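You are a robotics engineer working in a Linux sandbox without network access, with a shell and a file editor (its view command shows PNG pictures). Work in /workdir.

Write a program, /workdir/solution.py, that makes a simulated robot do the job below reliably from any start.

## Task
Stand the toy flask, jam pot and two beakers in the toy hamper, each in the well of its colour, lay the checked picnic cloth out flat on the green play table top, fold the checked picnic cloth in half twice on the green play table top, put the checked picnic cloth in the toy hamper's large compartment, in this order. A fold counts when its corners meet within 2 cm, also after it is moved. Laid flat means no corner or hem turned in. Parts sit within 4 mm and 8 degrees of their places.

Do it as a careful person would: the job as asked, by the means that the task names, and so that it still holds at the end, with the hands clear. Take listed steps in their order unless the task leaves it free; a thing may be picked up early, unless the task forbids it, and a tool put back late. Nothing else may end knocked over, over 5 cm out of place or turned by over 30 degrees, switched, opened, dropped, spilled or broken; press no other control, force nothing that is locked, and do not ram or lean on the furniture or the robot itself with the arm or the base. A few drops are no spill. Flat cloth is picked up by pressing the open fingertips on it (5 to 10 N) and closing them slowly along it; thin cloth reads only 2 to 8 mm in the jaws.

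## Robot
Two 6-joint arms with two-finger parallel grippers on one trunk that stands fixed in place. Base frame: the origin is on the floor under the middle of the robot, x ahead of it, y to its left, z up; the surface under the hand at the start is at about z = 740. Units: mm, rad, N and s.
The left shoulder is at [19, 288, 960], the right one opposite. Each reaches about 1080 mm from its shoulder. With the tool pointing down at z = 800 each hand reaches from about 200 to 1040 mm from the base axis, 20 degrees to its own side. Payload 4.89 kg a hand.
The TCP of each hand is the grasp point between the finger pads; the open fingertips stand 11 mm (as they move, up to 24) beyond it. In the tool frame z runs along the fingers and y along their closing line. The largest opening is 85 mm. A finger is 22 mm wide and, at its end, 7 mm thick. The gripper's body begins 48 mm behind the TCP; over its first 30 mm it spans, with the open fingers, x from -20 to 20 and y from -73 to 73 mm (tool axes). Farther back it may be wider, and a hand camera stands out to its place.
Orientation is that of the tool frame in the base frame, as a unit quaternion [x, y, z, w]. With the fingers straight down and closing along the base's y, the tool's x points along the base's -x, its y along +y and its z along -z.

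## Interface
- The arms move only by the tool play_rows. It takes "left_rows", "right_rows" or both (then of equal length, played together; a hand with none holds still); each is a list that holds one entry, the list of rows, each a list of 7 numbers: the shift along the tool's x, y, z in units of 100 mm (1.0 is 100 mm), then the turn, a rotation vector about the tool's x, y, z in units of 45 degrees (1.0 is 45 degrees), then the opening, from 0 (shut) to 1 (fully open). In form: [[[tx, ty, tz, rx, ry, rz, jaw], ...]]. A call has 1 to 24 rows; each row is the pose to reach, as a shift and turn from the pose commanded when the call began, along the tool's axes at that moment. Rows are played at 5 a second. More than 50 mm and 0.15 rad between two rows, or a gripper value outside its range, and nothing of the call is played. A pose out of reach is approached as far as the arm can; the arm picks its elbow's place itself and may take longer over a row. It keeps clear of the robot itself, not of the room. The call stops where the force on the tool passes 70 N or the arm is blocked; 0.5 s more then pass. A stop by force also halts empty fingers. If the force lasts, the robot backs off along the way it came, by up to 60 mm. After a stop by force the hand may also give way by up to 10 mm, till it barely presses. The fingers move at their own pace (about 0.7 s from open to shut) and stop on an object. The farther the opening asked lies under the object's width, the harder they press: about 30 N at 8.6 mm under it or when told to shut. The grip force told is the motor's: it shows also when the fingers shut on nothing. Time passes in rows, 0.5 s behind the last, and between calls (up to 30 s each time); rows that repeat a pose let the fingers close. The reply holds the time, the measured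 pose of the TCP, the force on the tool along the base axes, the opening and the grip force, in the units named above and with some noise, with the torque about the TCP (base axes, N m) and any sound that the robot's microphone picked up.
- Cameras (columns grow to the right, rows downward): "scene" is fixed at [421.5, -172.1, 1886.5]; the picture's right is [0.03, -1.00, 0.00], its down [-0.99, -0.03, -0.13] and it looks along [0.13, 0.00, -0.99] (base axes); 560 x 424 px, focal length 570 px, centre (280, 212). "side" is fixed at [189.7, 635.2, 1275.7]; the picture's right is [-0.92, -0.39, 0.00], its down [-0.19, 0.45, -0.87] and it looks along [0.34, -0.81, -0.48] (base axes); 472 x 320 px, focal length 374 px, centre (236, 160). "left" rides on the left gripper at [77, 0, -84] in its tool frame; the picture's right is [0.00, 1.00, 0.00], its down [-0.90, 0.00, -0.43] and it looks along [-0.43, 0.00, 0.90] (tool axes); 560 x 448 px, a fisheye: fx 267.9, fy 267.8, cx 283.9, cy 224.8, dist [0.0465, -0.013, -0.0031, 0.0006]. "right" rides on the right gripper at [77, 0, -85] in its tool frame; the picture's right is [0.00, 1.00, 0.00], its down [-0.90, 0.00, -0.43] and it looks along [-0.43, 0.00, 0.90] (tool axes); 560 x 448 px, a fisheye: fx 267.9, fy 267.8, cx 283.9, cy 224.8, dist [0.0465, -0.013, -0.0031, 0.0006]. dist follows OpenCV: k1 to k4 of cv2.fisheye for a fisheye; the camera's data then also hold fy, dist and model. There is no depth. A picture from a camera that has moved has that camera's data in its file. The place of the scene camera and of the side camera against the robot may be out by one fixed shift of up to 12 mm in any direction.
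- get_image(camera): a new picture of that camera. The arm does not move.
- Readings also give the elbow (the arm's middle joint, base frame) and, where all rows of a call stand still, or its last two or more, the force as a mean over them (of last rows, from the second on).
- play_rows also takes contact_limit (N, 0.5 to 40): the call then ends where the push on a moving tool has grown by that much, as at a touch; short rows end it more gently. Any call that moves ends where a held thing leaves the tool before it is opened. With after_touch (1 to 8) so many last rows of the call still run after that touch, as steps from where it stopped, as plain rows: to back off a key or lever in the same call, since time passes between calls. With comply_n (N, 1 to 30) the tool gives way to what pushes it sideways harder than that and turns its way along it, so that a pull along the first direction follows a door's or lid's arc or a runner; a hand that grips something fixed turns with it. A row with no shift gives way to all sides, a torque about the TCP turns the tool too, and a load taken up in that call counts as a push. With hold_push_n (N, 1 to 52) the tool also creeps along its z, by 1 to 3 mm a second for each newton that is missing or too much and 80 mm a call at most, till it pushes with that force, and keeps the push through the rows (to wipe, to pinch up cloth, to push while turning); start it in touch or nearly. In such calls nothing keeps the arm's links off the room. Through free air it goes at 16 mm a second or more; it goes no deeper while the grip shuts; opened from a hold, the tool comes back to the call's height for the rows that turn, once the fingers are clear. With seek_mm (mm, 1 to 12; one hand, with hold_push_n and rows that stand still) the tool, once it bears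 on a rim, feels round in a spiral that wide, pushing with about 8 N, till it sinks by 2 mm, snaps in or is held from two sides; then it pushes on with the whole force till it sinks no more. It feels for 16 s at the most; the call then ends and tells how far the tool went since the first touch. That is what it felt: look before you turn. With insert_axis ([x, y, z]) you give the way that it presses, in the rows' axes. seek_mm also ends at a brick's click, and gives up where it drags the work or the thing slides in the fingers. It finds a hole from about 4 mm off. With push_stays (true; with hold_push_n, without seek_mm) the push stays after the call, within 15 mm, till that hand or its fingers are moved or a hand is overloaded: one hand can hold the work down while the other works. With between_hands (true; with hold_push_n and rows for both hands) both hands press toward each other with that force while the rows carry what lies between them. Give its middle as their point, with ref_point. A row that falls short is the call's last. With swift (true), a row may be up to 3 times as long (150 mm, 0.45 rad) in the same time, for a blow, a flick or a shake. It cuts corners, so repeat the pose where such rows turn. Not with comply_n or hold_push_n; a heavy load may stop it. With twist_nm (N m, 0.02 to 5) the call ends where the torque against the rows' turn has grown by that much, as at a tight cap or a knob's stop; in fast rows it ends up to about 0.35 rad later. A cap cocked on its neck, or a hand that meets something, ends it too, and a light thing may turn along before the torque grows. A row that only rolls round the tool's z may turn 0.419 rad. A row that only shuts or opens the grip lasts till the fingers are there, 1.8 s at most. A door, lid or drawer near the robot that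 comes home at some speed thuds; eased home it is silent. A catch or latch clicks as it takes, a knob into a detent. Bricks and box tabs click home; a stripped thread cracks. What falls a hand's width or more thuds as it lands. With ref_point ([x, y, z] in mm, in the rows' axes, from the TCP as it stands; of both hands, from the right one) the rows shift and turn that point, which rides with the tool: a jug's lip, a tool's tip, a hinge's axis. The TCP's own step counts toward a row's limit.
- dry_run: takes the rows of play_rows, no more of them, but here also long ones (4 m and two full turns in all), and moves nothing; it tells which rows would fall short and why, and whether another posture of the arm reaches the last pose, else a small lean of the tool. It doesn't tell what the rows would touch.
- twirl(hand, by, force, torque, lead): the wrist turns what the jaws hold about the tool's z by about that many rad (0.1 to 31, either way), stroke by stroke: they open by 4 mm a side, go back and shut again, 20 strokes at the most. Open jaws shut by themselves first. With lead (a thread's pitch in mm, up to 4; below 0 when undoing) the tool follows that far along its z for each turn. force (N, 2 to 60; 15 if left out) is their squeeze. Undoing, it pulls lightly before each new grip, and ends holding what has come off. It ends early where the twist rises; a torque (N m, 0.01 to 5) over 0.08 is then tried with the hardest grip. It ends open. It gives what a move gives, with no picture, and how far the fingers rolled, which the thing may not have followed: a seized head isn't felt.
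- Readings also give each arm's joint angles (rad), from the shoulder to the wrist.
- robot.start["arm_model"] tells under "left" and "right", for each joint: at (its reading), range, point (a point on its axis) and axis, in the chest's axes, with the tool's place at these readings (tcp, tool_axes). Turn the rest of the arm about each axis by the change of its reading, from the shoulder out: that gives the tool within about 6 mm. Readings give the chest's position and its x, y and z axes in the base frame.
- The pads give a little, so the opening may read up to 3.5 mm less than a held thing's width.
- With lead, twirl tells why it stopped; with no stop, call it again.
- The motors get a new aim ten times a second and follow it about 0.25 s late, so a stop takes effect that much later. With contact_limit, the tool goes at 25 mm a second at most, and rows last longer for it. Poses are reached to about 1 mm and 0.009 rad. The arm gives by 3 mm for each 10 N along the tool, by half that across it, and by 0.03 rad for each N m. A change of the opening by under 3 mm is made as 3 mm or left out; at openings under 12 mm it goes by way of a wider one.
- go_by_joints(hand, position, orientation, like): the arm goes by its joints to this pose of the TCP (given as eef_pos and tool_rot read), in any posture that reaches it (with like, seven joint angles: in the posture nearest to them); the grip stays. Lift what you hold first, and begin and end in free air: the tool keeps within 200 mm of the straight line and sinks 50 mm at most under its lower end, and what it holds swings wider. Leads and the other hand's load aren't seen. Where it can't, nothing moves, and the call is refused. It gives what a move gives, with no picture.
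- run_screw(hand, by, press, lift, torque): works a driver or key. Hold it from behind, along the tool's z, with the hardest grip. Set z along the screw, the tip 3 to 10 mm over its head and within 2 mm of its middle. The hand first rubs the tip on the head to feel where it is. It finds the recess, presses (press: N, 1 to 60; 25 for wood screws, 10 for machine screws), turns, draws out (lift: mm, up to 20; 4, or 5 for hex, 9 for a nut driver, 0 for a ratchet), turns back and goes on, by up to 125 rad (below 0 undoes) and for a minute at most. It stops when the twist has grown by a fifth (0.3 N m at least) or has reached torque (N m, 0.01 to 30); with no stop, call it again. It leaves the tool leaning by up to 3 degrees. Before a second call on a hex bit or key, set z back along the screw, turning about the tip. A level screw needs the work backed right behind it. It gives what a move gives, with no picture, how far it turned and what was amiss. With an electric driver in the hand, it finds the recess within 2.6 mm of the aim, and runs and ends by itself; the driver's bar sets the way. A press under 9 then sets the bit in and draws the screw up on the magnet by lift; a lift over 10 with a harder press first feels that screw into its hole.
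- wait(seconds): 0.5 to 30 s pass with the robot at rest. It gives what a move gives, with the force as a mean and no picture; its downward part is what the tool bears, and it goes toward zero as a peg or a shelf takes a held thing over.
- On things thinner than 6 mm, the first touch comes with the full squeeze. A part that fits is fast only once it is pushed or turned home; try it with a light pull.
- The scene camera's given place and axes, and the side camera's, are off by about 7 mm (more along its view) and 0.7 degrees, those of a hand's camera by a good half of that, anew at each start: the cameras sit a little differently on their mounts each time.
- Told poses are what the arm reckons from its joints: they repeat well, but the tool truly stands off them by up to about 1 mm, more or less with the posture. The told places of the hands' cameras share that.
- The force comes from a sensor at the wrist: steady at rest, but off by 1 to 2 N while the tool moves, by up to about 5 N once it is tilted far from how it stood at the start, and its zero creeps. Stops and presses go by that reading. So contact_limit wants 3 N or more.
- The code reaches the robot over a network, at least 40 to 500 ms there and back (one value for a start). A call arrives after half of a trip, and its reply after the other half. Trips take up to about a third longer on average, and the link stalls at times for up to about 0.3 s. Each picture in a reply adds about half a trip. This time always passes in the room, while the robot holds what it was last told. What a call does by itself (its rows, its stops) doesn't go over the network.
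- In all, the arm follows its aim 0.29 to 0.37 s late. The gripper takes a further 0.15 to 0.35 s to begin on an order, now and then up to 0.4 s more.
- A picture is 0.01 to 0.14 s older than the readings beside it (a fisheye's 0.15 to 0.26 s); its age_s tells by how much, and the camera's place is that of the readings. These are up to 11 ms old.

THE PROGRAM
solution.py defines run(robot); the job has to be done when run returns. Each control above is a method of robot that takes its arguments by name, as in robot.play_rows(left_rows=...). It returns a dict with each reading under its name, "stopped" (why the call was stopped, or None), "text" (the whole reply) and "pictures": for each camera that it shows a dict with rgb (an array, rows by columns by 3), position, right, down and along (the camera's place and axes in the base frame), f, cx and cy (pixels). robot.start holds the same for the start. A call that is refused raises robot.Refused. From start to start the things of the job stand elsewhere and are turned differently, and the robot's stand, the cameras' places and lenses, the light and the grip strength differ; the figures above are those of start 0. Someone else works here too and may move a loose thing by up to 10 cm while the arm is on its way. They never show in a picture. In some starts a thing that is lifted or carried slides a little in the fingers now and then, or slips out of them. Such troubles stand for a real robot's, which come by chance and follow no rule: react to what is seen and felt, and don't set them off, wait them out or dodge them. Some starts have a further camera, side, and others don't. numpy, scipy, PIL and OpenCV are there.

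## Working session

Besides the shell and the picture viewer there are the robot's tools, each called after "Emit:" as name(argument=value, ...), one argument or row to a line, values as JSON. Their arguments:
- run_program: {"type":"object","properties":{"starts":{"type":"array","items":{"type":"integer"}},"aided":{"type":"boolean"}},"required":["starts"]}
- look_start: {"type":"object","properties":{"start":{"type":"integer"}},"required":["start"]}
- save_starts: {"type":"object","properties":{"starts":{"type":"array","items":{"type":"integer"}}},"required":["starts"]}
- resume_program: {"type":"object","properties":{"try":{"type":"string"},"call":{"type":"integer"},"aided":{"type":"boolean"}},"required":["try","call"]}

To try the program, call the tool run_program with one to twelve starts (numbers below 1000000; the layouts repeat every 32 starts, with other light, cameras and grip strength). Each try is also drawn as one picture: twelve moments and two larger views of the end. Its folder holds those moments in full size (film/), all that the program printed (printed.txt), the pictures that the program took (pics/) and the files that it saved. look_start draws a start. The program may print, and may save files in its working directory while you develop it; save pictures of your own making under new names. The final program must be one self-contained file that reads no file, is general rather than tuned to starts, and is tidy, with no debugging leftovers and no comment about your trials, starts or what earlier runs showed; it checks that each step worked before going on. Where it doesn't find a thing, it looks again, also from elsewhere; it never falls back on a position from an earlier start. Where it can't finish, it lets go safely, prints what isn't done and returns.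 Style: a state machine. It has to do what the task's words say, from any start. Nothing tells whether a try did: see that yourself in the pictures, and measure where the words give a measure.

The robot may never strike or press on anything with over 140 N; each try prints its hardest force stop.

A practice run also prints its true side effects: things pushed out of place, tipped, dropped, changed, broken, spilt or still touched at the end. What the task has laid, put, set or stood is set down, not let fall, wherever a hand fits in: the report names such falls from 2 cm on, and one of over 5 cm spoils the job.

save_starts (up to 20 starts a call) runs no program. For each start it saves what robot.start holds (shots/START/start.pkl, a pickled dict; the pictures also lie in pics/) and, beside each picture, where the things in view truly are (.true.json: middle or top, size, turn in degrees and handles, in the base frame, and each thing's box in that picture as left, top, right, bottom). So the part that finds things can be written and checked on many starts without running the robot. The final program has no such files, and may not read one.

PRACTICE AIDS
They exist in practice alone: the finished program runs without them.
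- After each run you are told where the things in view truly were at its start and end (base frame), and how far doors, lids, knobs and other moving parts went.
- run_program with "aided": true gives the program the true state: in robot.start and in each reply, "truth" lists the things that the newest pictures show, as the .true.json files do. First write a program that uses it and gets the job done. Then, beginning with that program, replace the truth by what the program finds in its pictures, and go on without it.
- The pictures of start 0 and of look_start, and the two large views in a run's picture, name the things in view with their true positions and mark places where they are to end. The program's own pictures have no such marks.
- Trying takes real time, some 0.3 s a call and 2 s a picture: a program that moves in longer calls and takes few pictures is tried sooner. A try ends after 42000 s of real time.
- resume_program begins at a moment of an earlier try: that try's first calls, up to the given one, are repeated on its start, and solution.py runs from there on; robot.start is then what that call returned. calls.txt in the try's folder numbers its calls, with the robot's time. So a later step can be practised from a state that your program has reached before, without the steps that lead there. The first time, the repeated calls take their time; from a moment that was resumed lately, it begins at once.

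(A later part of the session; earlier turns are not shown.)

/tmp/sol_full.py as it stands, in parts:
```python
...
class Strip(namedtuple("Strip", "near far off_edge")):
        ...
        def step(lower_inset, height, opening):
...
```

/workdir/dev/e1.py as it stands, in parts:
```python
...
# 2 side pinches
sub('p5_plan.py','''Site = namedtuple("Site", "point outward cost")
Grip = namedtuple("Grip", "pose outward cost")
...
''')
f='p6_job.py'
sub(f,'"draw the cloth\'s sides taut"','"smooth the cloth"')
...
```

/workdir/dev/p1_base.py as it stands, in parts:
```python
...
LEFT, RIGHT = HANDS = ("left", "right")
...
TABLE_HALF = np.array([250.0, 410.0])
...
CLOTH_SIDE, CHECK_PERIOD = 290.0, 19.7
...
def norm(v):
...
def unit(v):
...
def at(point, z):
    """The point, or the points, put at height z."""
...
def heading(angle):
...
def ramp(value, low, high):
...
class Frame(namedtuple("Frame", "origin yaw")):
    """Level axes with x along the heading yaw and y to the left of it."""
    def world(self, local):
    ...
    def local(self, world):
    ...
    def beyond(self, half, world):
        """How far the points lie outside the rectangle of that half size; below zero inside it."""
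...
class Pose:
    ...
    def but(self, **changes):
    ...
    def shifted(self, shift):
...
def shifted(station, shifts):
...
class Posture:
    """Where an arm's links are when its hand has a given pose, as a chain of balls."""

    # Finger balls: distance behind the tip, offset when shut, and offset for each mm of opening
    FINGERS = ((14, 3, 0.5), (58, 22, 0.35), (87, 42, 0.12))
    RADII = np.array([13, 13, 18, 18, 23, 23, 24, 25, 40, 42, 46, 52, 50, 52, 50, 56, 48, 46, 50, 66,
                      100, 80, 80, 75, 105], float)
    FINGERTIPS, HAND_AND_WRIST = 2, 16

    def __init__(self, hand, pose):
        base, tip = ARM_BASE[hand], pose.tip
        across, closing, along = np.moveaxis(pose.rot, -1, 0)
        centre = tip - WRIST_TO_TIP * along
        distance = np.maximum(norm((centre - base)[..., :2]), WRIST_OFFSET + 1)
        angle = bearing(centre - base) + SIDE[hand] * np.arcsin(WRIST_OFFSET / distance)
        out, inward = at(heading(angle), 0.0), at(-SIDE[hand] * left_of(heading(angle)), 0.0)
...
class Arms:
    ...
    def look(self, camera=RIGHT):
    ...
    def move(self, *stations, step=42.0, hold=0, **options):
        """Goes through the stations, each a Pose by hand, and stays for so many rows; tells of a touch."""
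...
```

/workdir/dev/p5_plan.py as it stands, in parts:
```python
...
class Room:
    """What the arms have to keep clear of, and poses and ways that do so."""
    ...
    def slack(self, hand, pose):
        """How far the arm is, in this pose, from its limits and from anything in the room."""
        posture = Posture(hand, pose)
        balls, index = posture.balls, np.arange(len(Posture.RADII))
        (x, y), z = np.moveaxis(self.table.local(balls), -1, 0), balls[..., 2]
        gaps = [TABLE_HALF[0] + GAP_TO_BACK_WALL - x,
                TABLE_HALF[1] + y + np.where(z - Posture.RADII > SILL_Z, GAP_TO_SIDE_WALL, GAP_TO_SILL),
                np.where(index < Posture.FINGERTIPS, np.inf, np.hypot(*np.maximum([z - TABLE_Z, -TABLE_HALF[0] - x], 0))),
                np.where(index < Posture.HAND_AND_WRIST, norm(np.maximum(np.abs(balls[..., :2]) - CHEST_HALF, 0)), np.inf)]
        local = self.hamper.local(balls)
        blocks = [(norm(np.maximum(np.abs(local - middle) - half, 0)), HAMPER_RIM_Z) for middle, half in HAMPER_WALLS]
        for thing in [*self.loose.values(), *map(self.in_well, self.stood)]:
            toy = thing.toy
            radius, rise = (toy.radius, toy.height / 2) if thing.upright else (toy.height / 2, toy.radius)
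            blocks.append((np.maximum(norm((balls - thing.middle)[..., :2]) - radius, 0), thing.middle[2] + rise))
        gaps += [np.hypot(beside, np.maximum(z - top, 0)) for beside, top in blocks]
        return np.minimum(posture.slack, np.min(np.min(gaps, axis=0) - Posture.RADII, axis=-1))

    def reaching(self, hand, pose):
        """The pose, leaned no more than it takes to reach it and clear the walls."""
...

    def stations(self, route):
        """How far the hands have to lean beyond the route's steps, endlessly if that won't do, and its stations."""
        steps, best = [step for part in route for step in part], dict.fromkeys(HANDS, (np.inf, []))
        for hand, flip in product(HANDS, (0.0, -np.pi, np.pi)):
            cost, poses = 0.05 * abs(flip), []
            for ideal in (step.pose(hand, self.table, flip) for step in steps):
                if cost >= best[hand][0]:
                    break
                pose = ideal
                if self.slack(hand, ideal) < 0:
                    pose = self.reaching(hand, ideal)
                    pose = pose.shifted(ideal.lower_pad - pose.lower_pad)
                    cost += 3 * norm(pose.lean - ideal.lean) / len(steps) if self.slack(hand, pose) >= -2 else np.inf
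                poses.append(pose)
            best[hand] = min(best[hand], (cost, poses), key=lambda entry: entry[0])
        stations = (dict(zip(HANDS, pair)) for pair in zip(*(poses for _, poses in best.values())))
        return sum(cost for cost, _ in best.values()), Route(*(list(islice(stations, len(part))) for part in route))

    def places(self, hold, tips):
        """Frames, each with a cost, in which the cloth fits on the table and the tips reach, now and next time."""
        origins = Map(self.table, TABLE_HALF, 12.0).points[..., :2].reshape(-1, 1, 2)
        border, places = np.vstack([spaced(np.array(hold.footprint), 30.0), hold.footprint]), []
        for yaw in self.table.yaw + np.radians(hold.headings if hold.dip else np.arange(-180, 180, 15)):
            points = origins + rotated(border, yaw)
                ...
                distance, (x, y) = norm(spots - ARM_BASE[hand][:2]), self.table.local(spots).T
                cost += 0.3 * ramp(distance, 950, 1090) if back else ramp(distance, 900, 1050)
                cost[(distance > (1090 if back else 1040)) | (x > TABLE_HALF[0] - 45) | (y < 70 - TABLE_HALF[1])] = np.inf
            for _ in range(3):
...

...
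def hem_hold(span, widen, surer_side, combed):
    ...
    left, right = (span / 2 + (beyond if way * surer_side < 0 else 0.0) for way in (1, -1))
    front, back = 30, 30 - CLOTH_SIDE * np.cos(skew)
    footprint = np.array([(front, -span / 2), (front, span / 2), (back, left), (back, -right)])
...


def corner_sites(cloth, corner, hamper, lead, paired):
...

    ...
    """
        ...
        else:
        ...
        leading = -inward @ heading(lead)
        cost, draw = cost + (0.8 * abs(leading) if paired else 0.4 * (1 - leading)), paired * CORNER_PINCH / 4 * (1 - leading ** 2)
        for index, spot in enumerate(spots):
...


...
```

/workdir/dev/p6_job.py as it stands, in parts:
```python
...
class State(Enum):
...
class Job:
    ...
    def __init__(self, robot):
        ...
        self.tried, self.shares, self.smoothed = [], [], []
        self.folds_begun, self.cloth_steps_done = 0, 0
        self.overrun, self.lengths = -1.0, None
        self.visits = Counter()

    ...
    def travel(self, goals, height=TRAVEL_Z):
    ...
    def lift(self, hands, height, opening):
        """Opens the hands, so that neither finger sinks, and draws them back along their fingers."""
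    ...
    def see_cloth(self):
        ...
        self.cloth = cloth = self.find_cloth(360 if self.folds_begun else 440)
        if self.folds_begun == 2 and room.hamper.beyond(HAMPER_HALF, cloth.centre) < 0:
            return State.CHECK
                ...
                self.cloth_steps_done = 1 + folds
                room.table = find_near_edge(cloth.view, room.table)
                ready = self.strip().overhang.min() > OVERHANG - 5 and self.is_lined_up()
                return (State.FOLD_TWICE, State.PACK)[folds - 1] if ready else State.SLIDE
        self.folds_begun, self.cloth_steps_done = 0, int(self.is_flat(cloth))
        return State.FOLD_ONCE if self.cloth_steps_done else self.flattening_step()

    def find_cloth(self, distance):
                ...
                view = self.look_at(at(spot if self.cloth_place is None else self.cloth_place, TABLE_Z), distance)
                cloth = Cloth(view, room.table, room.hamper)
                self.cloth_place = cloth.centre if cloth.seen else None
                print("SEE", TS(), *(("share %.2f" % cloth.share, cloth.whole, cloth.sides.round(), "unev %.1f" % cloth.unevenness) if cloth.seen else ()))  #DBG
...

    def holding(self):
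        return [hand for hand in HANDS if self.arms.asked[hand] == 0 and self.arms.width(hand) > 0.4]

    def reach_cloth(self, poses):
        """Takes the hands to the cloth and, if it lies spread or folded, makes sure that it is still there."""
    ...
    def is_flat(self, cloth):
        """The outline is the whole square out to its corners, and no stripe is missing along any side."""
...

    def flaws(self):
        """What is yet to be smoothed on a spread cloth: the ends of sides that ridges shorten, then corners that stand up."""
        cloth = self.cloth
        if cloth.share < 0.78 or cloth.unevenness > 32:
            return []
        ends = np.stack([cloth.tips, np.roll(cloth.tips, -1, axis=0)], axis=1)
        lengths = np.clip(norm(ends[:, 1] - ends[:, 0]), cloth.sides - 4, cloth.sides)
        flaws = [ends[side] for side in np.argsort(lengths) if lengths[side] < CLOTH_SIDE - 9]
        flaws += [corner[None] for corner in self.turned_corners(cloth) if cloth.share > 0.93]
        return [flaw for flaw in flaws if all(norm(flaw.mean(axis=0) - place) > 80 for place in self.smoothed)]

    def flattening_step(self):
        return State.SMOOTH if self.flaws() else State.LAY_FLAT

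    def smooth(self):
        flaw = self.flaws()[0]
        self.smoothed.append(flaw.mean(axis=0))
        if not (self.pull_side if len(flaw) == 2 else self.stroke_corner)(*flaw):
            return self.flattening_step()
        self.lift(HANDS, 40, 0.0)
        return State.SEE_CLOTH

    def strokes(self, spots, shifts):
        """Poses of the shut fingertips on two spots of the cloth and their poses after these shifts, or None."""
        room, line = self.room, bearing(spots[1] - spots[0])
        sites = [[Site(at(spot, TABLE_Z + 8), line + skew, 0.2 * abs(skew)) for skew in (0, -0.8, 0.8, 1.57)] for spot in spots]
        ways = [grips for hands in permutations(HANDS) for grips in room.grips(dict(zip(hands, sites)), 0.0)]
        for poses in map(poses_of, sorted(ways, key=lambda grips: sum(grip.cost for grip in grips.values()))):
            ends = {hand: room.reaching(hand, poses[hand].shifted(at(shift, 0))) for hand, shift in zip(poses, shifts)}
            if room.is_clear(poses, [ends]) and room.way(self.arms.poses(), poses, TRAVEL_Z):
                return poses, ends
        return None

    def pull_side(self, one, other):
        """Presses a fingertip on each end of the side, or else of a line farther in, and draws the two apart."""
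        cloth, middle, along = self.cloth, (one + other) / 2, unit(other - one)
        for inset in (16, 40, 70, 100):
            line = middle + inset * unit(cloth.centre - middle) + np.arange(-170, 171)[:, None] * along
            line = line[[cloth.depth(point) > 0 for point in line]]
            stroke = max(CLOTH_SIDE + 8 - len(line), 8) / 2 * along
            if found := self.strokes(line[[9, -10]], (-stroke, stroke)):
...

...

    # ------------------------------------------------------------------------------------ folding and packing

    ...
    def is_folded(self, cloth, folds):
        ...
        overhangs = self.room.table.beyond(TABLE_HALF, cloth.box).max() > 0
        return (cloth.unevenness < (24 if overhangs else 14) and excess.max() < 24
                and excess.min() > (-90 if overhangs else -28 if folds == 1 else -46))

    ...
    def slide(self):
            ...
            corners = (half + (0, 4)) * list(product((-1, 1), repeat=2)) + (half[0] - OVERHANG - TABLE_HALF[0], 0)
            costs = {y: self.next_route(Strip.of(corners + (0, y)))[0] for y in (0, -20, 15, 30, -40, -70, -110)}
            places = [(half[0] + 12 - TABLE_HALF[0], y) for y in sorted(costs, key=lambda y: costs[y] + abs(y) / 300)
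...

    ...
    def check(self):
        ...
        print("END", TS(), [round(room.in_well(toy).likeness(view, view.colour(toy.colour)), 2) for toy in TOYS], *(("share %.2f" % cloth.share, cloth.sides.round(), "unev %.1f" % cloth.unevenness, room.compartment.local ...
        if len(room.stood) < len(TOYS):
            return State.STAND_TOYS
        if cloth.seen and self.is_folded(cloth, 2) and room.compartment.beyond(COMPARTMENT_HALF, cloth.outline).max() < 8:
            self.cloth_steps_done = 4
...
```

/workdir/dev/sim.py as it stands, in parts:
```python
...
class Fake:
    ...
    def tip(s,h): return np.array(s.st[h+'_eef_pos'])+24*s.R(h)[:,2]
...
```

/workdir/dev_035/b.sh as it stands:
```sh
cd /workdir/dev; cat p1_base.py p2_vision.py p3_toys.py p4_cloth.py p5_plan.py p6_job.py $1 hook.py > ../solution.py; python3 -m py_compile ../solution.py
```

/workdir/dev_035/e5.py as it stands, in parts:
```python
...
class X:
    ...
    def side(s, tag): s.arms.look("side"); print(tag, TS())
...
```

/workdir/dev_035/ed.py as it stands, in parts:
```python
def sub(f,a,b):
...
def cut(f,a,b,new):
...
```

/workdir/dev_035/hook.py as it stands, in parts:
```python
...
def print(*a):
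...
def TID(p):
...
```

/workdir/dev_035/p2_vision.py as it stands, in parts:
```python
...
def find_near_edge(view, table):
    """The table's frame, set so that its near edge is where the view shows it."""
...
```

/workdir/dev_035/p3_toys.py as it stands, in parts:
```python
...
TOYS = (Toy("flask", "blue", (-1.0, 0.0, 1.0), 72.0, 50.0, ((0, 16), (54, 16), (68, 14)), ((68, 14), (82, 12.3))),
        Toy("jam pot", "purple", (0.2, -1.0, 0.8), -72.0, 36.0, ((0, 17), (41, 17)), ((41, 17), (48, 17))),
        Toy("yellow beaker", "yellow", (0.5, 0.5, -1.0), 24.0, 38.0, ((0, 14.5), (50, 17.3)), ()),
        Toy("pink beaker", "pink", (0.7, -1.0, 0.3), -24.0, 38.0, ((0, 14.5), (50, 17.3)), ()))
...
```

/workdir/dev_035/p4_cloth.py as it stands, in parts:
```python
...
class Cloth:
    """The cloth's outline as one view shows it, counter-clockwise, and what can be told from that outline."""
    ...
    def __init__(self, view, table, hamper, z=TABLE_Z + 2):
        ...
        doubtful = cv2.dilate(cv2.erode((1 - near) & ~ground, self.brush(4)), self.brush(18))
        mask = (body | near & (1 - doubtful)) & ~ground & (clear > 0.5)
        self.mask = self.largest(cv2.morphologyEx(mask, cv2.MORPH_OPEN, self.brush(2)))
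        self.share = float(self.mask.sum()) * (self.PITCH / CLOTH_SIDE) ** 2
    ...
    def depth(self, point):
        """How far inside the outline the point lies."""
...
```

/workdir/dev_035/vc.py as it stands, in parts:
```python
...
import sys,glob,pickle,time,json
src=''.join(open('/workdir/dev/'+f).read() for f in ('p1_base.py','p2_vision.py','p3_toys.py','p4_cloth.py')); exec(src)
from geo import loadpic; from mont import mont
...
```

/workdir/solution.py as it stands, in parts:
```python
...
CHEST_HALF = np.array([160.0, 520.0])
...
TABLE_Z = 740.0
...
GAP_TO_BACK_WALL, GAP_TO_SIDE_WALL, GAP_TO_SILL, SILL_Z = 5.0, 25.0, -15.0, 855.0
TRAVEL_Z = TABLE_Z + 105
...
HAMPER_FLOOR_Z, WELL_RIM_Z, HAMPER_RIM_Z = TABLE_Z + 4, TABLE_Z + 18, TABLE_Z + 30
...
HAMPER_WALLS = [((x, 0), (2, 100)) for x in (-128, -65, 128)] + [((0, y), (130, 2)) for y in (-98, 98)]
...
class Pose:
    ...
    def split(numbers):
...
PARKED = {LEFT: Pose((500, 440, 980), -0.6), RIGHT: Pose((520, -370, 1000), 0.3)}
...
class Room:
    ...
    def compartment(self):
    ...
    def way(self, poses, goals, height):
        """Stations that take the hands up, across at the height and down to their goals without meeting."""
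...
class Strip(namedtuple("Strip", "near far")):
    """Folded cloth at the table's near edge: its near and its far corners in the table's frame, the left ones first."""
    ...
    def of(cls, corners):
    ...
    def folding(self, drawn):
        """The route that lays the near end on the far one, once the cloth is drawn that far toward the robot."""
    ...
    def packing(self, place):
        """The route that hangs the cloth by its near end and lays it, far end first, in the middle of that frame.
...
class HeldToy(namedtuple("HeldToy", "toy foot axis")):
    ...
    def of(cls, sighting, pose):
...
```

```bash
cd /workdir; cp -r dev dev_038 2>/dev/null; cd dev; cat > ed2.py <<'EOF'
from ed import *
# 1 outline
sub('p4_cloth.py', "        mask = (body | near & (1 - doubtful)) & ~ground & (clear > 0.5)\n",
"""        on_table = Frame(table.world((-5, 0)), table.yaw).beyond(TABLE_HALF - (7, 12), grid.points) < 0
        mask = (body | near & (on_table | 1 - doubtful)) & ~ground & (clear > 0.5)
""")
sub('p6_job.py', "                cloth = Cloth(view, room.table, room.hamper)\n                self.cloth_place",
"                room.table = find_near_edge(view, room.table)\n                cloth = Cloth(view, room.table, room.hamper)\n                self.cloth_place")
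sub('p6_job.py', "                room.table = find_near_edge(cloth.view, room.table)\n", "")
# 2
sub('p5_plan.py', "front, back = 30, 30 - CLOTH_SIDE * np.cos(skew)", "front, back = 25, -4 - CLOTH_SIDE * np.cos(skew)")
sub('p5_plan.py', "else ramp(distance, 900, 1050)", "else 1.3 * ramp(distance, 900, 1100)")
sub('p5_plan.py', "(distance > (1090 if back else 1040))", "(distance > 1090)")
sub('p5_plan.py', "0.8 * abs(leading) if paired", "1.4 * abs(leading) if paired")
# 4
sub('p6_job.py', "and excess.max() < 24\n", "and excess.max() < (24 if folds == 1 else 34)\n")
EOF
python3 ed2.py; cat vc.py | head -40; cat sim.py; cat t12.py
```

```text
# view cloth perception: python3 vc.py ncols scale files...
import sys,glob,pickle,time,json
src=''.join(open('/workdir/dev/'+f).read() for f in ('p1_base.py','p2_vision.py','p3_toys.py','p4_cloth.py')); exec(src)
from geo import loadpic; from mont import mont
def draw(view,table,c,half=230,tc=None,tag=''):
    g=Map(Frame(c.centre,0.),(half,half),1.,742)
    im=np.clip(view.sample([view.rgb],g.points)[0],0,255).astype(np.uint8)[::-1,::-1].copy()
    px=lambda p:tuple(int(round(v)) for v in (2*half-g.cells(p))[::-1])
    for p in c.outline[::3]: cv2.circle(im,px(p),0,(0,0,255),-1)
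    for k in c.corners:
        cv2.circle(im,px(k.point),2,(0,0,0),-1)
        cv2.putText(im,'%d/%.1f'%(np.degrees(k.angle),k.sureness),px(k.point-unit(k.sides[0]+k.sides[1])*20+[0,30]),0,.45,(0,0,160),1)
    if tc is not None:
        for i,p in enumerate(tc): cv2.circle(im,px(p),4,(255,0,255),1); cv2.putText(im,str(i),px(np.array(p[:2])+[4,-4]),0,.5,(255,0,255),2)
    cv2.putText(im,tag,(4,16),0,.55,(255,255,0),2)
    return im
if __name__=='__main__':
    ims=[]
    for f in sys.argv[3:]:
        s=int(f.split('_start')[1].split('/')[0]) if '_start' in f else int(f.split('shots/')[1].split('/')[0])
        T=json.load(open(f'/workdir/shots/{s%32}/pics/000_scene.true.json'))['things']
        table=Frame(np.array([t for t in T if 'table top' in t['name']][0]['top'][:2]),0.)
        tc=[t for t in T if t['name']=='checked picnic cloth']; tc=tc[0]['own_corners'] if tc and ('000_' in f or '001_' in f) else None
        v=View(loadpic(f)); t=time.time(); c=Cloth(v,table); print(s,int(c.area),c.whole,round(time.time()-t,2),end='; ')
        if c.area: ims.append(draw(v,table,c,170,tc,str(s)))
    mont(ims,int(sys.argv[1]),'/workdir/dev/m.png',float(sys.argv[2]))
# crude offline world: perfect motion, flat rendering, canned cloth behaviour. python3 sim.py [-v] starts...
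import os,json,sys,time
exec(open('/workdir/solution.py').read())
os.makedirs("/tmp/s%d"%os.getpid(),exist_ok=True); os.chdir("/tmp/s%d"%os.getpid())
COL=dict(blue=(40,90,200),purple=(130,80,190),yellow=(220,185,40),pink=(225,110,165))
class Fake:
    class Refused(Exception): pass
    def __init__(s,n):
        s.start=pickle.load(open(f'/workdir/shots/{n}/start.pkl','rb')); s.st={k:v for k,v in s.start.items() if k!='pictures'}; s.st.update(text='',stopped=None)
        T=list({str(t.get('centre',t.get('top'))):t for c in('left','right','scene') for t in json.load(open(f'/workdir/shots/{n}/pics/000_{c}.true.json'))['things']}.values()); g=lambda nm:[t for t in T if t['name']==nm]
        s.table=Frame(np.array(g('green play table top')[0]['top'][:2]),0.); s.h=Frame(s.table.origin-[75,-268],0.); s.rng=np.random.default_rng(n)
        s.toys=[Sighting(toy,np.array(t['centre']),UP) for toy,t in zip(TOYS,g('toy flask')+g('toy jam pot')+g('toy beaker'))]; s.held=None
        if LIE: k=n%4; s.toys[k]=Sighting(TOYS[k],at(s.toys[k].middle,756.5),at(heading(s.rng.uniform(0,6.3)),0))
        c=np.array(g('checked picnic cloth')[0]['centre'][:2]); s.cf=Frame(c,s.rng.uniform(0,6.3)); s.poly=np.array([(80,80),(20,80),(-50,50),(-75,0),(-60,-55),(0,-75),(55,-50),(80,20.)]); s.stage='heap'
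        s.yaw={h:0. for h in HANDS}; s.hold={}; s.trail=[]; s.room=Room(s.table,s.h); s.worst=[99,99]; s.log=[]
        p=s.start['pictures']['right']; s.p=p; ax=np.column_stack([p[k] for k in('right','down','along')]); R0=s.R(RIGHT); s.M=R0.T@ax; s.m=R0.T@(np.array(p['position'])-s.st['right_eef_pos'])
        v=View(p,np.zeros(6)); v.axes=np.diag([1,1,-1.]); v.position=np.zeros(3); s.rays=v.on_level(np.moveaxis(np.mgrid[:448,:560][::-1],0,-1),-1)*[1,1,-1]
    def R(s,h): return Rotation.from_quat(s.st[h+'_tool_rot']).as_matrix()
    def tip(s,h): return np.array(s.st[h+'_eef_pos'])+24*s.R(h)[:,2]
    def play_rows(s,**kw):
        H=[h for h in HANDS if h+'_rows' in kw]; rows={h:np.array(kw[h+'_rows'][0]) for h in H}; p0={h:(np.array(s.st[h+'_eef_pos']),s.R(h)) for h in H}; stop=None; N=len(rows[H[0]]); assert 1<=N<=24
        for h in H:
            r=np.vstack([np.zeros(7),rows[h]]); rs=Rotation.from_rotvec(r[:,3:6]*np.pi/4)
            if norm(np.diff(r[:,:3],axis=0)).max()>(1.5 if kw.get('swift') else .5) or (rs[:-1].inv()*rs[1:]).magnitude().max()>.15 or r[:,6].min()<0 or r[:,6].max()>1: raise s.Refused('step')
        s.st['time_s']+=.9+4*('hold_push_n' in kw)
        for i in range(N):
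            for h in H:
                old=s.R(h); op=s.tip(h); R=p0[h][1]@turn(rows[h][i,3:6]*np.pi/4); s.st[h+'_eef_pos']=p0[h][0]+p0[h][1]@rows[h][i,:3]*100; s.st[h+'_tool_rot']=Rotation.from_matrix(R).as_quat()
                s.yaw[h]-=Rotation.from_matrix(old.T@R).as_rotvec()[2]; s.st[h+'_joint angles']=[-SIDE[h]*s.yaw[h],0]; w=rows[h][i,6]*85; tip=s.tip(h); dt=max(.2,norm(tip-op)/25*('contact_limit' in kw))
                if h==RIGHT:
                    if s.held is None and 20<w<31:
                        for k,t in enumerate(s.toys):
                            if norm(t.level(t.toy.grip_at)-tip)<18: s.held=(k,(t.middle-tip)@R,t.axis@R)
                    if s.held:
                        k,m,a=s.held; t=s.toys[k]=s.toys[k]._replace(middle=tip+R@m,axis=R@a)
                        if w>36: s.held=None
                        else: w=2*t.toy.radius-.3
                        if 'contact_limit' in kw and t.level(0)[2]<floor_under(t.middle,s.h)+2: stop='as was asked'
                if w==0 and tip[2]<775 and h not in s.hold and s.st[h+'_width']>5: s.hold[h]=1; s.trail=[]
                if w==0 and 'hold_push_n' in kw and not s.hold and i and s.stage=='flat':
                    k=norm(s.cf.world(s.poly)-tip[:2]).argmin(); s.poly[k]+=.85*(s.cf.local(tip)-s.cf.local(op))
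                if w>10 and h in s.hold:
                    if all(k in H for k in s.hold): s.drop(); s.hold={}
                    else: del s.hold[h]
                s.st[h+'_width']=2. if h in s.hold else w
            s.st['time_s']+=dt
            if 'hold_push_n' in kw and abs(w-60)<.1:
                fr=Frame(np.mean([s.tip(h)[:2] for h in H],0),bearing(s.tip(H[0])-s.tip(H[1])) if len(H)==2 else bearing(s.R(H[0])[:,1]))
                if s.fr: s.cf=Frame(fr.world(s.fr.local(s.cf.origin)),s.cf.yaw+fr.yaw-s.fr.yaw)
                s.fr=fr
            else: s.fr=None
            if s.hold and s.stage=='half': s.cf=s.cf._replace(origin=np.minimum(s.cf.origin,(s.tip(RIGHT)[0]+161,9999)))
            if s.hold: s.trail.append(np.mean([s.tip(h) for h in s.hold],0))
            if len(s.hold)==2 and 'contact_limit' in kw and norm(s.tip(LEFT)-s.tip(RIGHT))>(290 if s.stage=='kite' else 266)-sum(33*abs(s.R(h)[:,1]@unit(s.tip(LEFT)-s.tip(RIGHT)))**2 for h in HANDS): stop='as was asked'
            A=Arms.__new__(Arms); A.readings=s.st; A.asked={h:s.st[h+'_width'] for h in HANDS}; P=A.poses(); s.yaw={h:float(P[h].yaw) for h in HANDS}
            if i%2 or i==N-1:
                w=[min(s.room.slack(h,P[h]) for h in H),gap_between(*(Posture(h,P[h]).balls for h in HANDS))]
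                if min(w)<-3 and min(w)<min(s.worst): print('TIGHT',np.round(w),P[LEFT].numbers,P[RIGHT].numbers)
                s.worst=np.minimum(s.worst,w)
            if stop: break
        return dict(s.st,stopped=stop)
    def drop(s):
        m=s.trail[-1]; far=[p for p in s.trail if norm((p-m)[:2])>70]
        if not far: return
        lead=bearing(m-far[-1]); L=294
        if len(s.hold)==1: s.stage,o,P='kite',70,[(0,0),(-300,85),(-400,0),(-290,-95)]
        elif s.stage=='kite':
            a=.41; sg=s.rng.choice([1,-1]); s.stage,o='as',65; f=Frame(np.array([0,158.]),-a); P=f.world([(0,0),(-L,0),(-L,-L),(-L*np.tan(a),-L)]); f=Frame(np.array([0,158.]),a); P=np.array([(0,0),(-L,0),(-L,-L),(-L*np.tan(a),-L)])
            s.cf=Frame(Frame(m[:2]+o*heading(lead),lead).world((0,158*sg)),lead+a*sg); s.poly=P*[1,sg]; s.log.append(s.stage); return
        elif s.stage in('as','heap'): s.stage,o,P='flat',70,[(-20,L/2),(-L,L/2),(-L,-L/2),(-25,-L/2)]
        elif s.stage=='flat' and max(p[2] for p in s.trail)>950: o,P=70,[(0,L/2),(-L,L/2),(-L,-L/2),(0,-L/2)]
        elif s.stage=='flat': s.stage,o,P='half',12,[(0,L/2),(-L/2,L/2),(-L/2,-L/2),(0,-L/2)]
        else: s.stage,o,P=dict(half='quarter').get(s.stage,'packed'),5,[(0,L/4),(-L/2,L/4),(-L/2,-L/4),(0,-L/4)]
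        s.cf=Frame(m[:2]+o*heading(lead),lead+s.rng.normal()*.02); s.poly=np.array(P,float); s.log.append(s.stage)
    def get_image(s,camera):
        pass
        R=s.R(RIGHT); ax=R@s.M; pos=np.array(s.st['right_eef_pos'])+R@s.m; d=s.rays@ax.T; hit=lambda z:(pos+d*((z-pos[2])/np.minimum(d[...,2:],-1e-3)))[...,:2]
        im=np.full((448,560,3),150,np.uint8); g=hit(741); im[s.table.beyond(TABLE_HALF,g)<0]=(120,148,128)
        l=s.cf.local(g); mk=cv2.fillPoly(np.zeros((1000,1000),np.uint8),[np.round(s.poly+500).astype(np.int32)],1); c=pick(mk,np.clip(l+500,-5,1005))>.5
        cl=np.array([(200,200,200),(190,120,120),(170,45,45)])[((l//9.8)%2).sum(-1).astype(int)]
        if s.stage!='packed': im[c]=cl[c]
        im[(s.h.beyond(HAMPER_HALF,hit(770))<0)|(s.h.beyond(HAMPER_HALF,g)<0)]=(185,170,135)
        if s.stage=='packed': im[c]=cl[c]
        w=hit(758)
        for t in TOYS: im[np.abs(norm(w-s.h.world(t.well))-18.5)<1.3]=COL[t.colour]
        pic=dict(s.p,rgb=im,position=pos,right=ax[:,0],down=ax[:,1],along=ax[:,2]); v=View(pic,np.zeros(6))
        for t in sorted(s.toys,key=lambda t:-norm(t.middle-pos)):
            lb=t.labels(v); im[lb==1]=COL[t.toy.colour]; im[lb==2]=205
        return dict(pictures={camera:pic},text='')
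V='-v' in sys.argv; LIE='-l' in sys.argv
for n in [int(a) for a in sys.argv[1:] if a[0]!='-']:
    open('log.txt','w'); f=Fake(n); t0=time.time(); Spy.n=0; run(f); L=open('log.txt').read().split('\n')
    if V: builtins.print('\n'.join(l[:230] for l in L if '==' not in l))
    import re
    builtins.print(n,f.h.origin.astype(int),' '.join(f.log),'%ds'%f.st['time_s'],'cpu%d'%(time.time()-t0),np.round(f.worst),'costs',' '.join(m[1]+'@'+m[2] for l in L for m in [re.search(r'cost (\S+) swing \S+ lead (\S+)',l)] if m),[l[-110:] for l in L if 'While' in l or 'Error' in l or 'TIGHT' in l][:2],flush=True)
exec(open('/workdir/solution.py').read())
names='f f f f f f cam camb h1 h2 h3 centre c2 second s2 first fa1 fa2 fa3 elbow ua0 ua1 ua2 ua3 ua4'.split()
for (hx,hy),y0,near in (((500,-117),-366,307),((500,83),-186,307)):
    room=Room(Frame(np.array([hx+75.,hy-268]),0.),Frame(np.array([hx,hy*1.]),0.)); room.stood=list(TOYS)
    c=room.table.local(np.array([(near,y0+74),(near,y0-74),(near+297,y0+74),(near+297,y0-74.)]))
    st=Strip.of(c)
    for drawn in (0,50):
        cost,r=room.stations(st.folding(drawn))
        print(hx,hy,drawn,cost)
    for h in HANDS:
        p=r.shut[3][h]; P=Posture(h,p); builtins.print(h,p.numbers,room.slack(h,p),{n:b.round().astype(int).tolist() for n,b in zip(names,P.balls) if n in('cam','centre','second','first','fa1','elbow')})
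```

```bash
cd /workdir/dev; cat > ed3.py <<'EOF'
from ed import *
# 3 flaws
cut('p6_job.py', "    def flaws(self):", "    def strokes(self", '''    def flaws(self):
        """The sides of a spread cloth that are yet to be drawn taut, each as its two ends and a shift for the whole.

        Ridges shorten a side. A hem at the table's edge is drawn in by the opposite side.
        """
        cloth, table = self.cloth, self.room.table
        if cloth.share < 0.78 or cloth.unevenness > 32:
            return []
        ends = np.stack([cloth.tips, np.roll(cloth.tips, -1, axis=0)], axis=1)
        lengths = np.clip(norm(ends[:, 1] - ends[:, 0]), cloth.sides - 4, cloth.sides)
        flaws = [(ends[side], np.zeros(2)) for side in np.argsort(lengths) if lengths[side] < CLOTH_SIDE - 9]
        if table.local(cloth.outline)[:, 0].min() < 4 - TABLE_HALF[0]:
            flaws.insert(0, (ends[table.local(ends.mean(axis=1))[:, 0].argmax()], 30 * heading(table.yaw)))
        return [flaw for flaw in flaws if sum(norm(flaw[0].mean(axis=0) - place) < 80 for place in self.smoothed) < 2]

    def flattening_step(self):
        if self.flaws():
            return State.SMOOTH
        self.cloth_steps_done = int(self.is_flat(self.cloth))
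        return State.FOLD_ONCE if self.cloth_steps_done else State.LAY_FLAT

    def smooth(self):
        """Presses a fingertip on each end of a side, or else of a line farther in, and draws the two apart."""
        (one, other), shift = self.flaws()[0]
        cloth, middle, along = self.cloth, (one + other) / 2, unit(other - one)
        self.smoothed.append(middle)
        for inset in (16, 40, 70, 100):
            line = middle + inset * unit(cloth.centre - middle) + np.arange(-170, 171)[:, None] * along
            line = line[[cloth.depth(point) > 0 for point in line]]
            stroke = max(CLOTH_SIDE + 8 - len(line), 8) / 2 * along
            if found := self.strokes(line[[9, -10]], (shift - stroke, shift + stroke)):
                poses, apart = found
                self.reach_cloth(poses)
                self.arms.move(*[poses] * 6, apart, step=3, hold=1, hold_push_n=5)
                print("pulled", [TID(p) for p in (one, other)], int(norm(other - one)), inset, int(norm(shift)), [(round(self.arms.pose(h).tip[2] - 740, 1), round(float(norm(poses[h].lean)), 1)) for h in HANDS])  #DBG
                self.lift(HANDS, 40, 0.0)
                return State.SEE_CLOTH
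        return self.flattening_step()

''')
cut('p6_job.py', "    def pull_side(self", "    # ------------------------------------------------------------------------------------ folding and packing", "")
sub('p6_job.py', """        self.folds_begun, self.cloth_steps_done = 0, int(self.is_flat(cloth))
        return State.FOLD_ONCE if self.cloth_steps_done else self.flattening_step()
""", """        self.folds_begun, self.cloth_steps_done = 0, 0
        return self.flattening_step()
""")
# 5
sub('p1_base.py', "FINGERTIPS, HAND_AND_WRIST = 2, 16", "FINGERTIPS, HAND, HAND_AND_WRIST = 4, 11, 16")
sub('p5_plan.py', "gaps += [np.hypot(beside, np.maximum(z - top, 0)) for beside, top in blocks]",
 "gaps += [np.hypot(beside, np.maximum(z - top, 0)) - 18 * (index >= Posture.HAND) for beside, top in blocks]")
cut('p5_plan.py', "    def stations(self, route):", "        stations = (dict(zip", '''    def stations(self, route):
        """How much the hands' leans have to differ from the route's, endlessly if that won't do, and its stations.

        Beside the table's edge the fingers have to stay square to it, so there they only lean in more or less.
        """
        steps, best = [step for part in route for step in part], dict.fromkeys(HANDS, (np.inf, []))
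        for hand, share, flip in product(HANDS, (1.0, 0.85, 1.15, 0.7), (0.0, -np.pi, np.pi)):
            cost, poses = 0.05 * abs(flip) + 2 * abs(share - 1), []
            for ideal in (step.pose(hand, self.table, flip) for step in steps):
                if cost >= best[hand][0]:
                    break
                if len(poses) < len(route.enter) + len(route.shut):
                    pose = ideal.but(lean=share * ideal.lean)
                else:
                    pose = ideal if self.slack(hand, ideal) >= 0 else self.reaching(hand, ideal)
                poses.append(pose.shifted(ideal.lower_pad - pose.lower_pad))
                cost += 3 * norm(pose.lean - ideal.lean) / len(steps) if self.slack(hand, poses[-1]) >= -2 else np.inf
            best[hand] = min(best[hand], (cost, poses), key=lambda entry: entry[0])
''')
sub('p6_job.py', "(0, -20, 15, 30, -40, -70, -110)", "(0, -20, 15, 30, -40, -70, -110, -150)")
# 7 second look
sub('p6_job.py', "    def holding(self):", '''    def look_beside(self):
        """A second view from a little beside the last one, to tell heights by."""
        poses = self.arms.pose(RIGHT).shifted(at(90 * heading(np.pi * np.array([0.5, -0.5, 1.0, 0.0])), 0))
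        self.travel({RIGHT: poses[np.argmax(np.minimum(self.room.slack(RIGHT, poses), 2 * Room.SPARE))]})
        return self.arms.look()

    def holding(self):''')
sub('p6_job.py', "        if self.folds_begun == 2 and room.hamper.beyond", """        if self.folds_begun or cloth.share > 0.85: self.look_beside(); print("beside")  #DBG
        if self.folds_begun == 2 and room.hamper.beyond""")
sub('p6_job.py', "        if len(room.stood) < len(TOYS):\n            return State.STAND_TOYS\n", """        self.look_beside(); print("beside")  #DBG
        if len(room.stood) < len(TOYS):
            return State.STAND_TOYS
""")
EOF
python3 ed3.py; cd ..; sh dev/b.sh; cd dev; (python3 sim.py 24 2 14 15 4 5 12 > /tmp/s1.txt 2>&1 &); python3 sim.py 9 20 1 30 16 0 3 > /tmp/s2.txt 2>&1; sleep 20; cat /tmp/s1.txt /tmp/s2.txt
```

```text
24 [ 500 -117] kite as flat half quarter 543s cpu35 [-1. 19.] costs 0.9@150 2.2@0 3.1@-90 2.2@0 ['[202 p55 495s] While trying to put the cloth in the hamper: there is no free way for the hands', '[209 p58 505s] While trying to put the cloth in the hamper: there is no free way for the hands']
2 [500  83] kite as flat half 350s cpu33 [ 1. 18.] costs 0.5@135 1.5@0 2.6@-90 0.3@0 ["37 p108 310s] While trying to slide the folded cloth to the table's edge: the cloth is out of the hands' reach", "42 p110 317s] While trying to slide the folded cloth to the table's edge: the cloth is out of the hands' reach"]
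14 [ 650 -167] kite as flat kite as kite as flat flat flat flat flat flat flat flat flat kite as kite as flat flat kite as flat flat flat flat flat kite 1878s cpu112 [-10.  -1.] costs 1.2@119 3.5@-179 2.5@0 1.1@119 3.2@-90 1.2@149 3.3@-90 5.4@-89 5.0@-179 6.2@-179 4.9@-180 6.6@-89 4.9@-179 6.6@-89 5.0@-89 3.6@-89 1.1@120 3.2@-89 1.2@149 2.6@-90 2.9@-89 4.9@-89 1.0@135 2.8@-89 3.0@-89 5.0@-179 6.9@-89 5.0@-89 3.9@-89 1.1@120 ['GHT [-10.  84.] [763.3 -82.7 748.2  -1.6  -0.    0.2  13. ] [ 777.8 -318.5  748.2    0.     0.2    0.    13. ]']
9 [700  83] kite as flat half quarter packed 517s cpu32 [ 1. 10.] costs 0.7@119 1.8@0 2.8@-135 0.3@0 []
20 [750  83] kite as flat half quarter packed 510s cpu40 [-4. 18.] costs 0.6@119 2.2@0 2.5@-89 0.3@0 ['-3. 19.] [ 696.3 -261.   746.1   -2.    -0.    -0.1    2. ] [ 892.8 -329.3  745.     0.6   -0.     0.     2. ]', '-4. 19.] [ 696.3 -261.   750.1   -2.    -0.    -0.1    2. ] [ 892.8 -329.3  749.     0.6   -0.     0.     2. ]']
1 [750  33] kite as flat half quarter packed 521s cpu30 [ 1. 11.] costs 0.8@119 2.3@90 2.6@-179 0.6@0 ['[85 p146 173s] While trying to lay the cloth out flat: there is no room to stretch the cloth']
30 [600 -17] kite as flat half quarter packed 522s cpu25 [ 1. 19.] costs 0.7@150 1.7@0 2.9@-164 0.5@0 []
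16 [650  83] kite as flat half quarter packed 513s cpu35 [1. 8.] costs 0.7@150 1.6@0 1.9@-90 0.3@0 []
0 [600  83] kite as flat half quarter packed 507s cpu27 [ 1. 16.] costs 0.7@150 1.5@0 2.7@-90 0.3@0 []
3 [650  33] kite as flat half quarter packed 511s cpu27 [ 1. 24.] costs 0.6@119 1.6@0 2.9@-165 0.4@0 []
```

```bash
cd /workdir/dev; cat /tmp/s1.txt | tail -4 | cut -c1-250; cat > t13.py <<'EOF'
exec(open('/workdir/solution.py').read())
P_=builtins.print
names='f0 f0 f1 f1 f2 f2 cam camb h1 h2 h3 centre c2 second s2 first fa1 fa2 fa3 elbow ua0 ua1 ua2 ua3 ua4'.split()
L=((500,-117),(500,83),(600,-17),(600,83),(650,-167),(650,33),(700,-17),(750,83),(850,33))
for hx,hy in L:
    room=Room(Frame(np.array([hx+75.,hy-268]),0.),Frame(np.array([hx,hy*1.]),0.)); room.stood=list(TOYS)
    out=[];out2=[]
    for y in (30,15,0,-20,-40,-70,-110,-150):
        st=Strip.of(np.array([(-268.5,y+78),(-268.5,y-78),(26,y+78),(26,y-78.)]))
        out.append('/'.join('%.1f'%room.stations(st.folding(d))[0] for d in (0,50,95)))
        st=Strip.of(np.array([(-268.5,y+78),(-268.5,y-78),(-120,y+78),(-120,y-78.)]))
        c,r=room.stations(st.packing(Frame(room.table.local(room.compartment.origin),0.)))
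        ok=np.isfinite(c) and room.way(PARKED,r.enter[0],TRAVEL_Z) is not None
        out2.append('%.1f%s'%(c,'' if ok else '!'))
    P_(hx,hy,' '.join(out)); P_('      pack',' '.join(out2))
EOF
python3 t13.py
```

```text
24 [ 500 -117] kite as flat half quarter 543s cpu35 [-1. 19.] costs 0.9@150 2.2@0 3.1@-90 2.2@0 ['[202 p55 495s] While trying to put the cloth in the hamper: there is no free way for the hands', '[209 p58 505s] While trying to put the cloth in the ha
2 [500  83] kite as flat half 350s cpu33 [ 1. 18.] costs 0.5@135 1.5@0 2.6@-90 0.3@0 ["37 p108 310s] While trying to slide the folded cloth to the table's edge: the cloth is out of the hands' reach", "42 p110 317s] While trying to slide the folded cl
14 [ 650 -167] kite as flat kite as kite as flat flat flat flat flat flat flat flat flat kite as kite as flat flat kite as flat flat flat flat flat kite 1878s cpu112 [-10.  -1.] costs 1.2@119 3.5@-179 2.5@0 1.1@119 3.2@-90 1.2@149 3.3@-90 5.4@-89 5.0
500 -117 0.8/0.9/1.0 1.2/1.3/1.4 1.2/1.3/1.4 1.1/1.2/1.3 1.2/1.2/1.2 1.3/1.2/1.2 1.0/1.0/1.0 2.2/2.2/2.2
      pack inf! 1.0 1.0 1.0 1.0! 1.0! 0.6! 1.1!
500 83 inf/inf/inf inf/inf/inf inf/inf/inf inf/inf/inf inf/inf/inf inf/inf/inf inf/inf/inf inf/inf/inf
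      pack inf! inf! inf! inf! inf! inf! inf! inf!
600 -17 0.4/0.4/0.4 0.3/0.3/0.3 0.3/0.3/0.3 0.7/0.7/0.7 0.8/0.8/0.8 1.1/1.0/1.0 1.8/1.7/1.7 2.5/2.4/2.4
      pack 0.0 0.0 0.0 0.5 0.5 0.6 1.1 1.2
600 83 0.4/0.4/0.4 0.3/0.3/0.3 0.4/0.4/0.4 0.4/0.3/0.4 0.6/0.5/0.5 1.2/1.3/1.2 1.9/2.1/inf inf/inf/inf
      pack 0.0 0.0 0.0 0.0 0.1 0.6 1.2 inf!
650 -167 inf/0.3/0.3 inf/0.3/0.3 inf/0.7/0.8 1.3/1.1/1.2 inf/1.2/1.2 inf/1.5/1.3 inf/inf/inf inf/inf/inf
      pack 0.0 0.5 0.5 1.0 1.0 1.0 0.6 1.6
650 33 0.4/0.4/0.4 0.3/0.3/0.3 0.3/0.3/0.3 0.3/0.3/0.3 0.5/0.4/0.4 1.2/1.1/1.1 1.9/1.9/1.8 inf/inf/inf
      pack 0.0 0.0 0.0 0.0 0.1 0.6 1.1 inf!
700 -17 0.3/0.4/0.4 0.2/0.3/0.3 0.3/0.3/0.3 0.3/0.3/0.3 0.4/0.4/0.3 1.2/1.1/1.1 2.0/1.8/1.8 inf/inf/inf
      pack 0.0 0.0 0.0 0.0 0.1 0.1! 1.1 inf!
750 83 0.4/0.4/0.4 0.4/0.4/0.4 0.4/0.5/0.5 0.5/0.6/0.7 1.1/1.1/1.1 inf/1.7/1.7 inf/inf/inf inf/inf/inf
      pack 0.0 0.0 0.0 0.1 0.6 1.1 inf! inf!
850 33 inf/inf/inf inf/inf/inf inf/inf/inf inf/0.5/0.4 inf/inf/1.0 inf/inf/1.7 inf/inf/inf inf/inf/inf
      pack 0.0 0.0 0.0 0.1 0.6 1.1 inf! inf!
```

```bash
cd /workdir/dev; cat > why.py <<'EOF'
exec(open('/workdir/solution.py').read())
P_=builtins.print
names='f0 f0 f1 f1 f2 f2 cam camb h1 h2 h3 centre c2 second s2 first fa1 fa2 fa3 elbow ua0 ua1 ua2 ua3 ua4'.split()
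def why(self,hand,pose):
    posture = Posture(hand, pose)
    balls, index = posture.balls, np.arange(len(Posture.RADII))
    (x, y), z = np.moveaxis(self.table.local(balls), -1, 0), balls[..., 2]
    gaps = dict(back=TABLE_HALF[0] + GAP_TO_BACK_WALL - x, side=TABLE_HALF[1] + y + np.where(z - Posture.RADII > SILL_Z, GAP_TO_SIDE_WALL, GAP_TO_SILL),
            table=np.where(index < Posture.FINGERTIPS, np.inf, np.hypot(*np.maximum([z - TABLE_Z, -TABLE_HALF[0] - x], 0))),
            chest=np.where(index < Posture.HAND_AND_WRIST, norm(np.maximum(np.abs(balls[..., :2]) - CHEST_HALF, 0)), np.inf))
    local = self.hamper.local(balls)
    blocks = {'wall%d'%i:(norm(np.maximum(np.abs(local - middle) - half, 0)), HAMPER_RIM_Z) for i,(middle, half) in enumerate(HAMPER_WALLS)}
    for thing in map(self.in_well, self.stood):
        blocks[thing.toy.name]=(np.maximum(norm((balls - thing.middle)[..., :2]) - thing.toy.radius, 0), thing.middle[2] + thing.toy.height/2)
    gaps.update({k:np.hypot(beside, np.maximum(z - top, 0)) - 18 * (index >= Posture.HAND) for k,(beside, top) in blocks.items()})
    o=[(float(posture.slack),'limit')]+[(float((g-Posture.RADII).min()),k+':'+names[(g-Posture.RADII).argmin()]) for k,g in gaps.items()]
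    return '%.0f %s'%min(o)
def mk(hx,hy):
    room=Room(Frame(np.array([hx+75.,hy-268]),0.),Frame(np.array([hx,hy*1.]),0.)); room.stood=list(TOYS); return room
if __name__=='__main__':
  for hx,hy in ((500,83),(500,-117)):
    room=mk(hx,hy)
    for y in (30,0,-40,-70,-110,-150):
        st=Strip.of(np.array([(-268.5,y+78),(-268.5,y-78),(26,y+78),(26,y-78.)])); r=st.folding(0)
        for h in HANDS:
            o=[]
            for flip in (0,np.pi):
              for share in (1,.85,.7):
                w=[]
                for s in r.enter+r.shut:
                    i=s.pose(h,room.table,flip); p=i.but(lean=i.lean*share); p=p.shifted(i.lower_pad-p.lower_pad); w.append(why(room,h,p))
                o.append(min(w,key=lambda t:float(t.split()[0])))
            P_(hx,hy,y,h,o)
EOF
python3 why.py
```

```text
500 83 30 left ['4 table:f2', '12 table:f2', '19 table:f2', '-102 limit', '-102 limit', '-103 limit']
500 83 30 right ['-76 limit', '-78 limit', '-76 limit', '-95 limit', '-79 limit', '-76 limit']
500 83 0 left ['4 table:f2', '12 table:f2', '19 table:f2', '-109 limit', '-108 limit', '-108 limit']
500 83 0 right ['-73 limit', '-78 limit', '-79 limit', '-107 limit', '-92 limit', '-79 limit']
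500 83 -40 left ['-12 flask:first', '6 flask:first', '19 table:f2', '-115 limit', '-114 limit', '-113 limit']
500 83 -40 right ['-64 limit', '-74 limit', '-79 limit', '-121 limit', '-108 limit', '-94 limit']
500 83 -70 left ['-17 flask:first', '6 flask:first', '19 table:f2', '-120 limit', '-118 limit', '-117 limit']
500 83 -70 right ['-53 limit', '-66 limit', '-75 limit', '-129 limit', '-118 limit', '-105 limit']
500 83 -110 left ['-13 flask:first', '12 table:f2', '19 table:f2', '-125 limit', '-123 limit', '-122 limit']
500 83 -110 right ['-34 limit', '-51 limit', '-64 limit', '-137 limit', '-128 limit', '-118 limit']
500 83 -150 left ['-4 pink beaker:first', '12 table:f2', '19 table:f2', '-129 limit', '-127 limit', '-126 limit']
500 83 -150 right ['-31 side:first', '-31 limit', '-48 limit', '-144 limit', '-136 limit', '-128 limit']
500 -117 30 left ['-3 flask:first', '1 flask:first', '15 flask:first', '-131 limit', '-129 limit', '-127 limit']
500 -117 30 right ['2 limit', '-19 limit', '-38 limit', '-146 limit', '-139 limit', '-132 limit']
500 -117 0 left ['-28 flask:first', '-11 flask:first', '12 flask:first', '-134 limit', '-131 limit', '-130 limit']
500 -117 0 right ['4 table:f2', '-0 limit', '-21 limit', '-150 limit', '-144 limit', '-137 limit']
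500 -117 -40 left ['-41 flask:first', '-13 flask:first', '13 flask:first', '-137 limit', '-134 limit', '-133 limit']
500 -117 -40 right ['4 table:f2', '12 table:f2', '4 limit', '-154 limit', '-148 limit', '-143 limit']
500 -117 -70 left ['-40 flask:first', '-10 flask:first', '19 table:f2', '-139 limit', '-136 limit', '-135 limit']
500 -117 -70 right ['4 table:f2', '12 table:f2', '19 table:f2', '-156 limit', '-151 limit', '-146 limit']
500 -117 -110 left ['-21 flask:first', '11 flask:first', '19 table:f2', '-141 limit', '-139 limit', '-137 limit']
500 -117 -110 right ['4 table:f2', '12 table:f2', '19 table:f2', '-159 limit', '-154 limit', '-150 limit']
500 -117 -150 left ['-11 pink beaker:first', '12 table:f2', '19 table:f2', '-144 limit', '-141 limit', '-139 limit']
500 -117 -150 right ['-26 side:centre', '-2 side:centre', '19 table:f2', '-161 limit', '-157 limit', '-153 limit']
```

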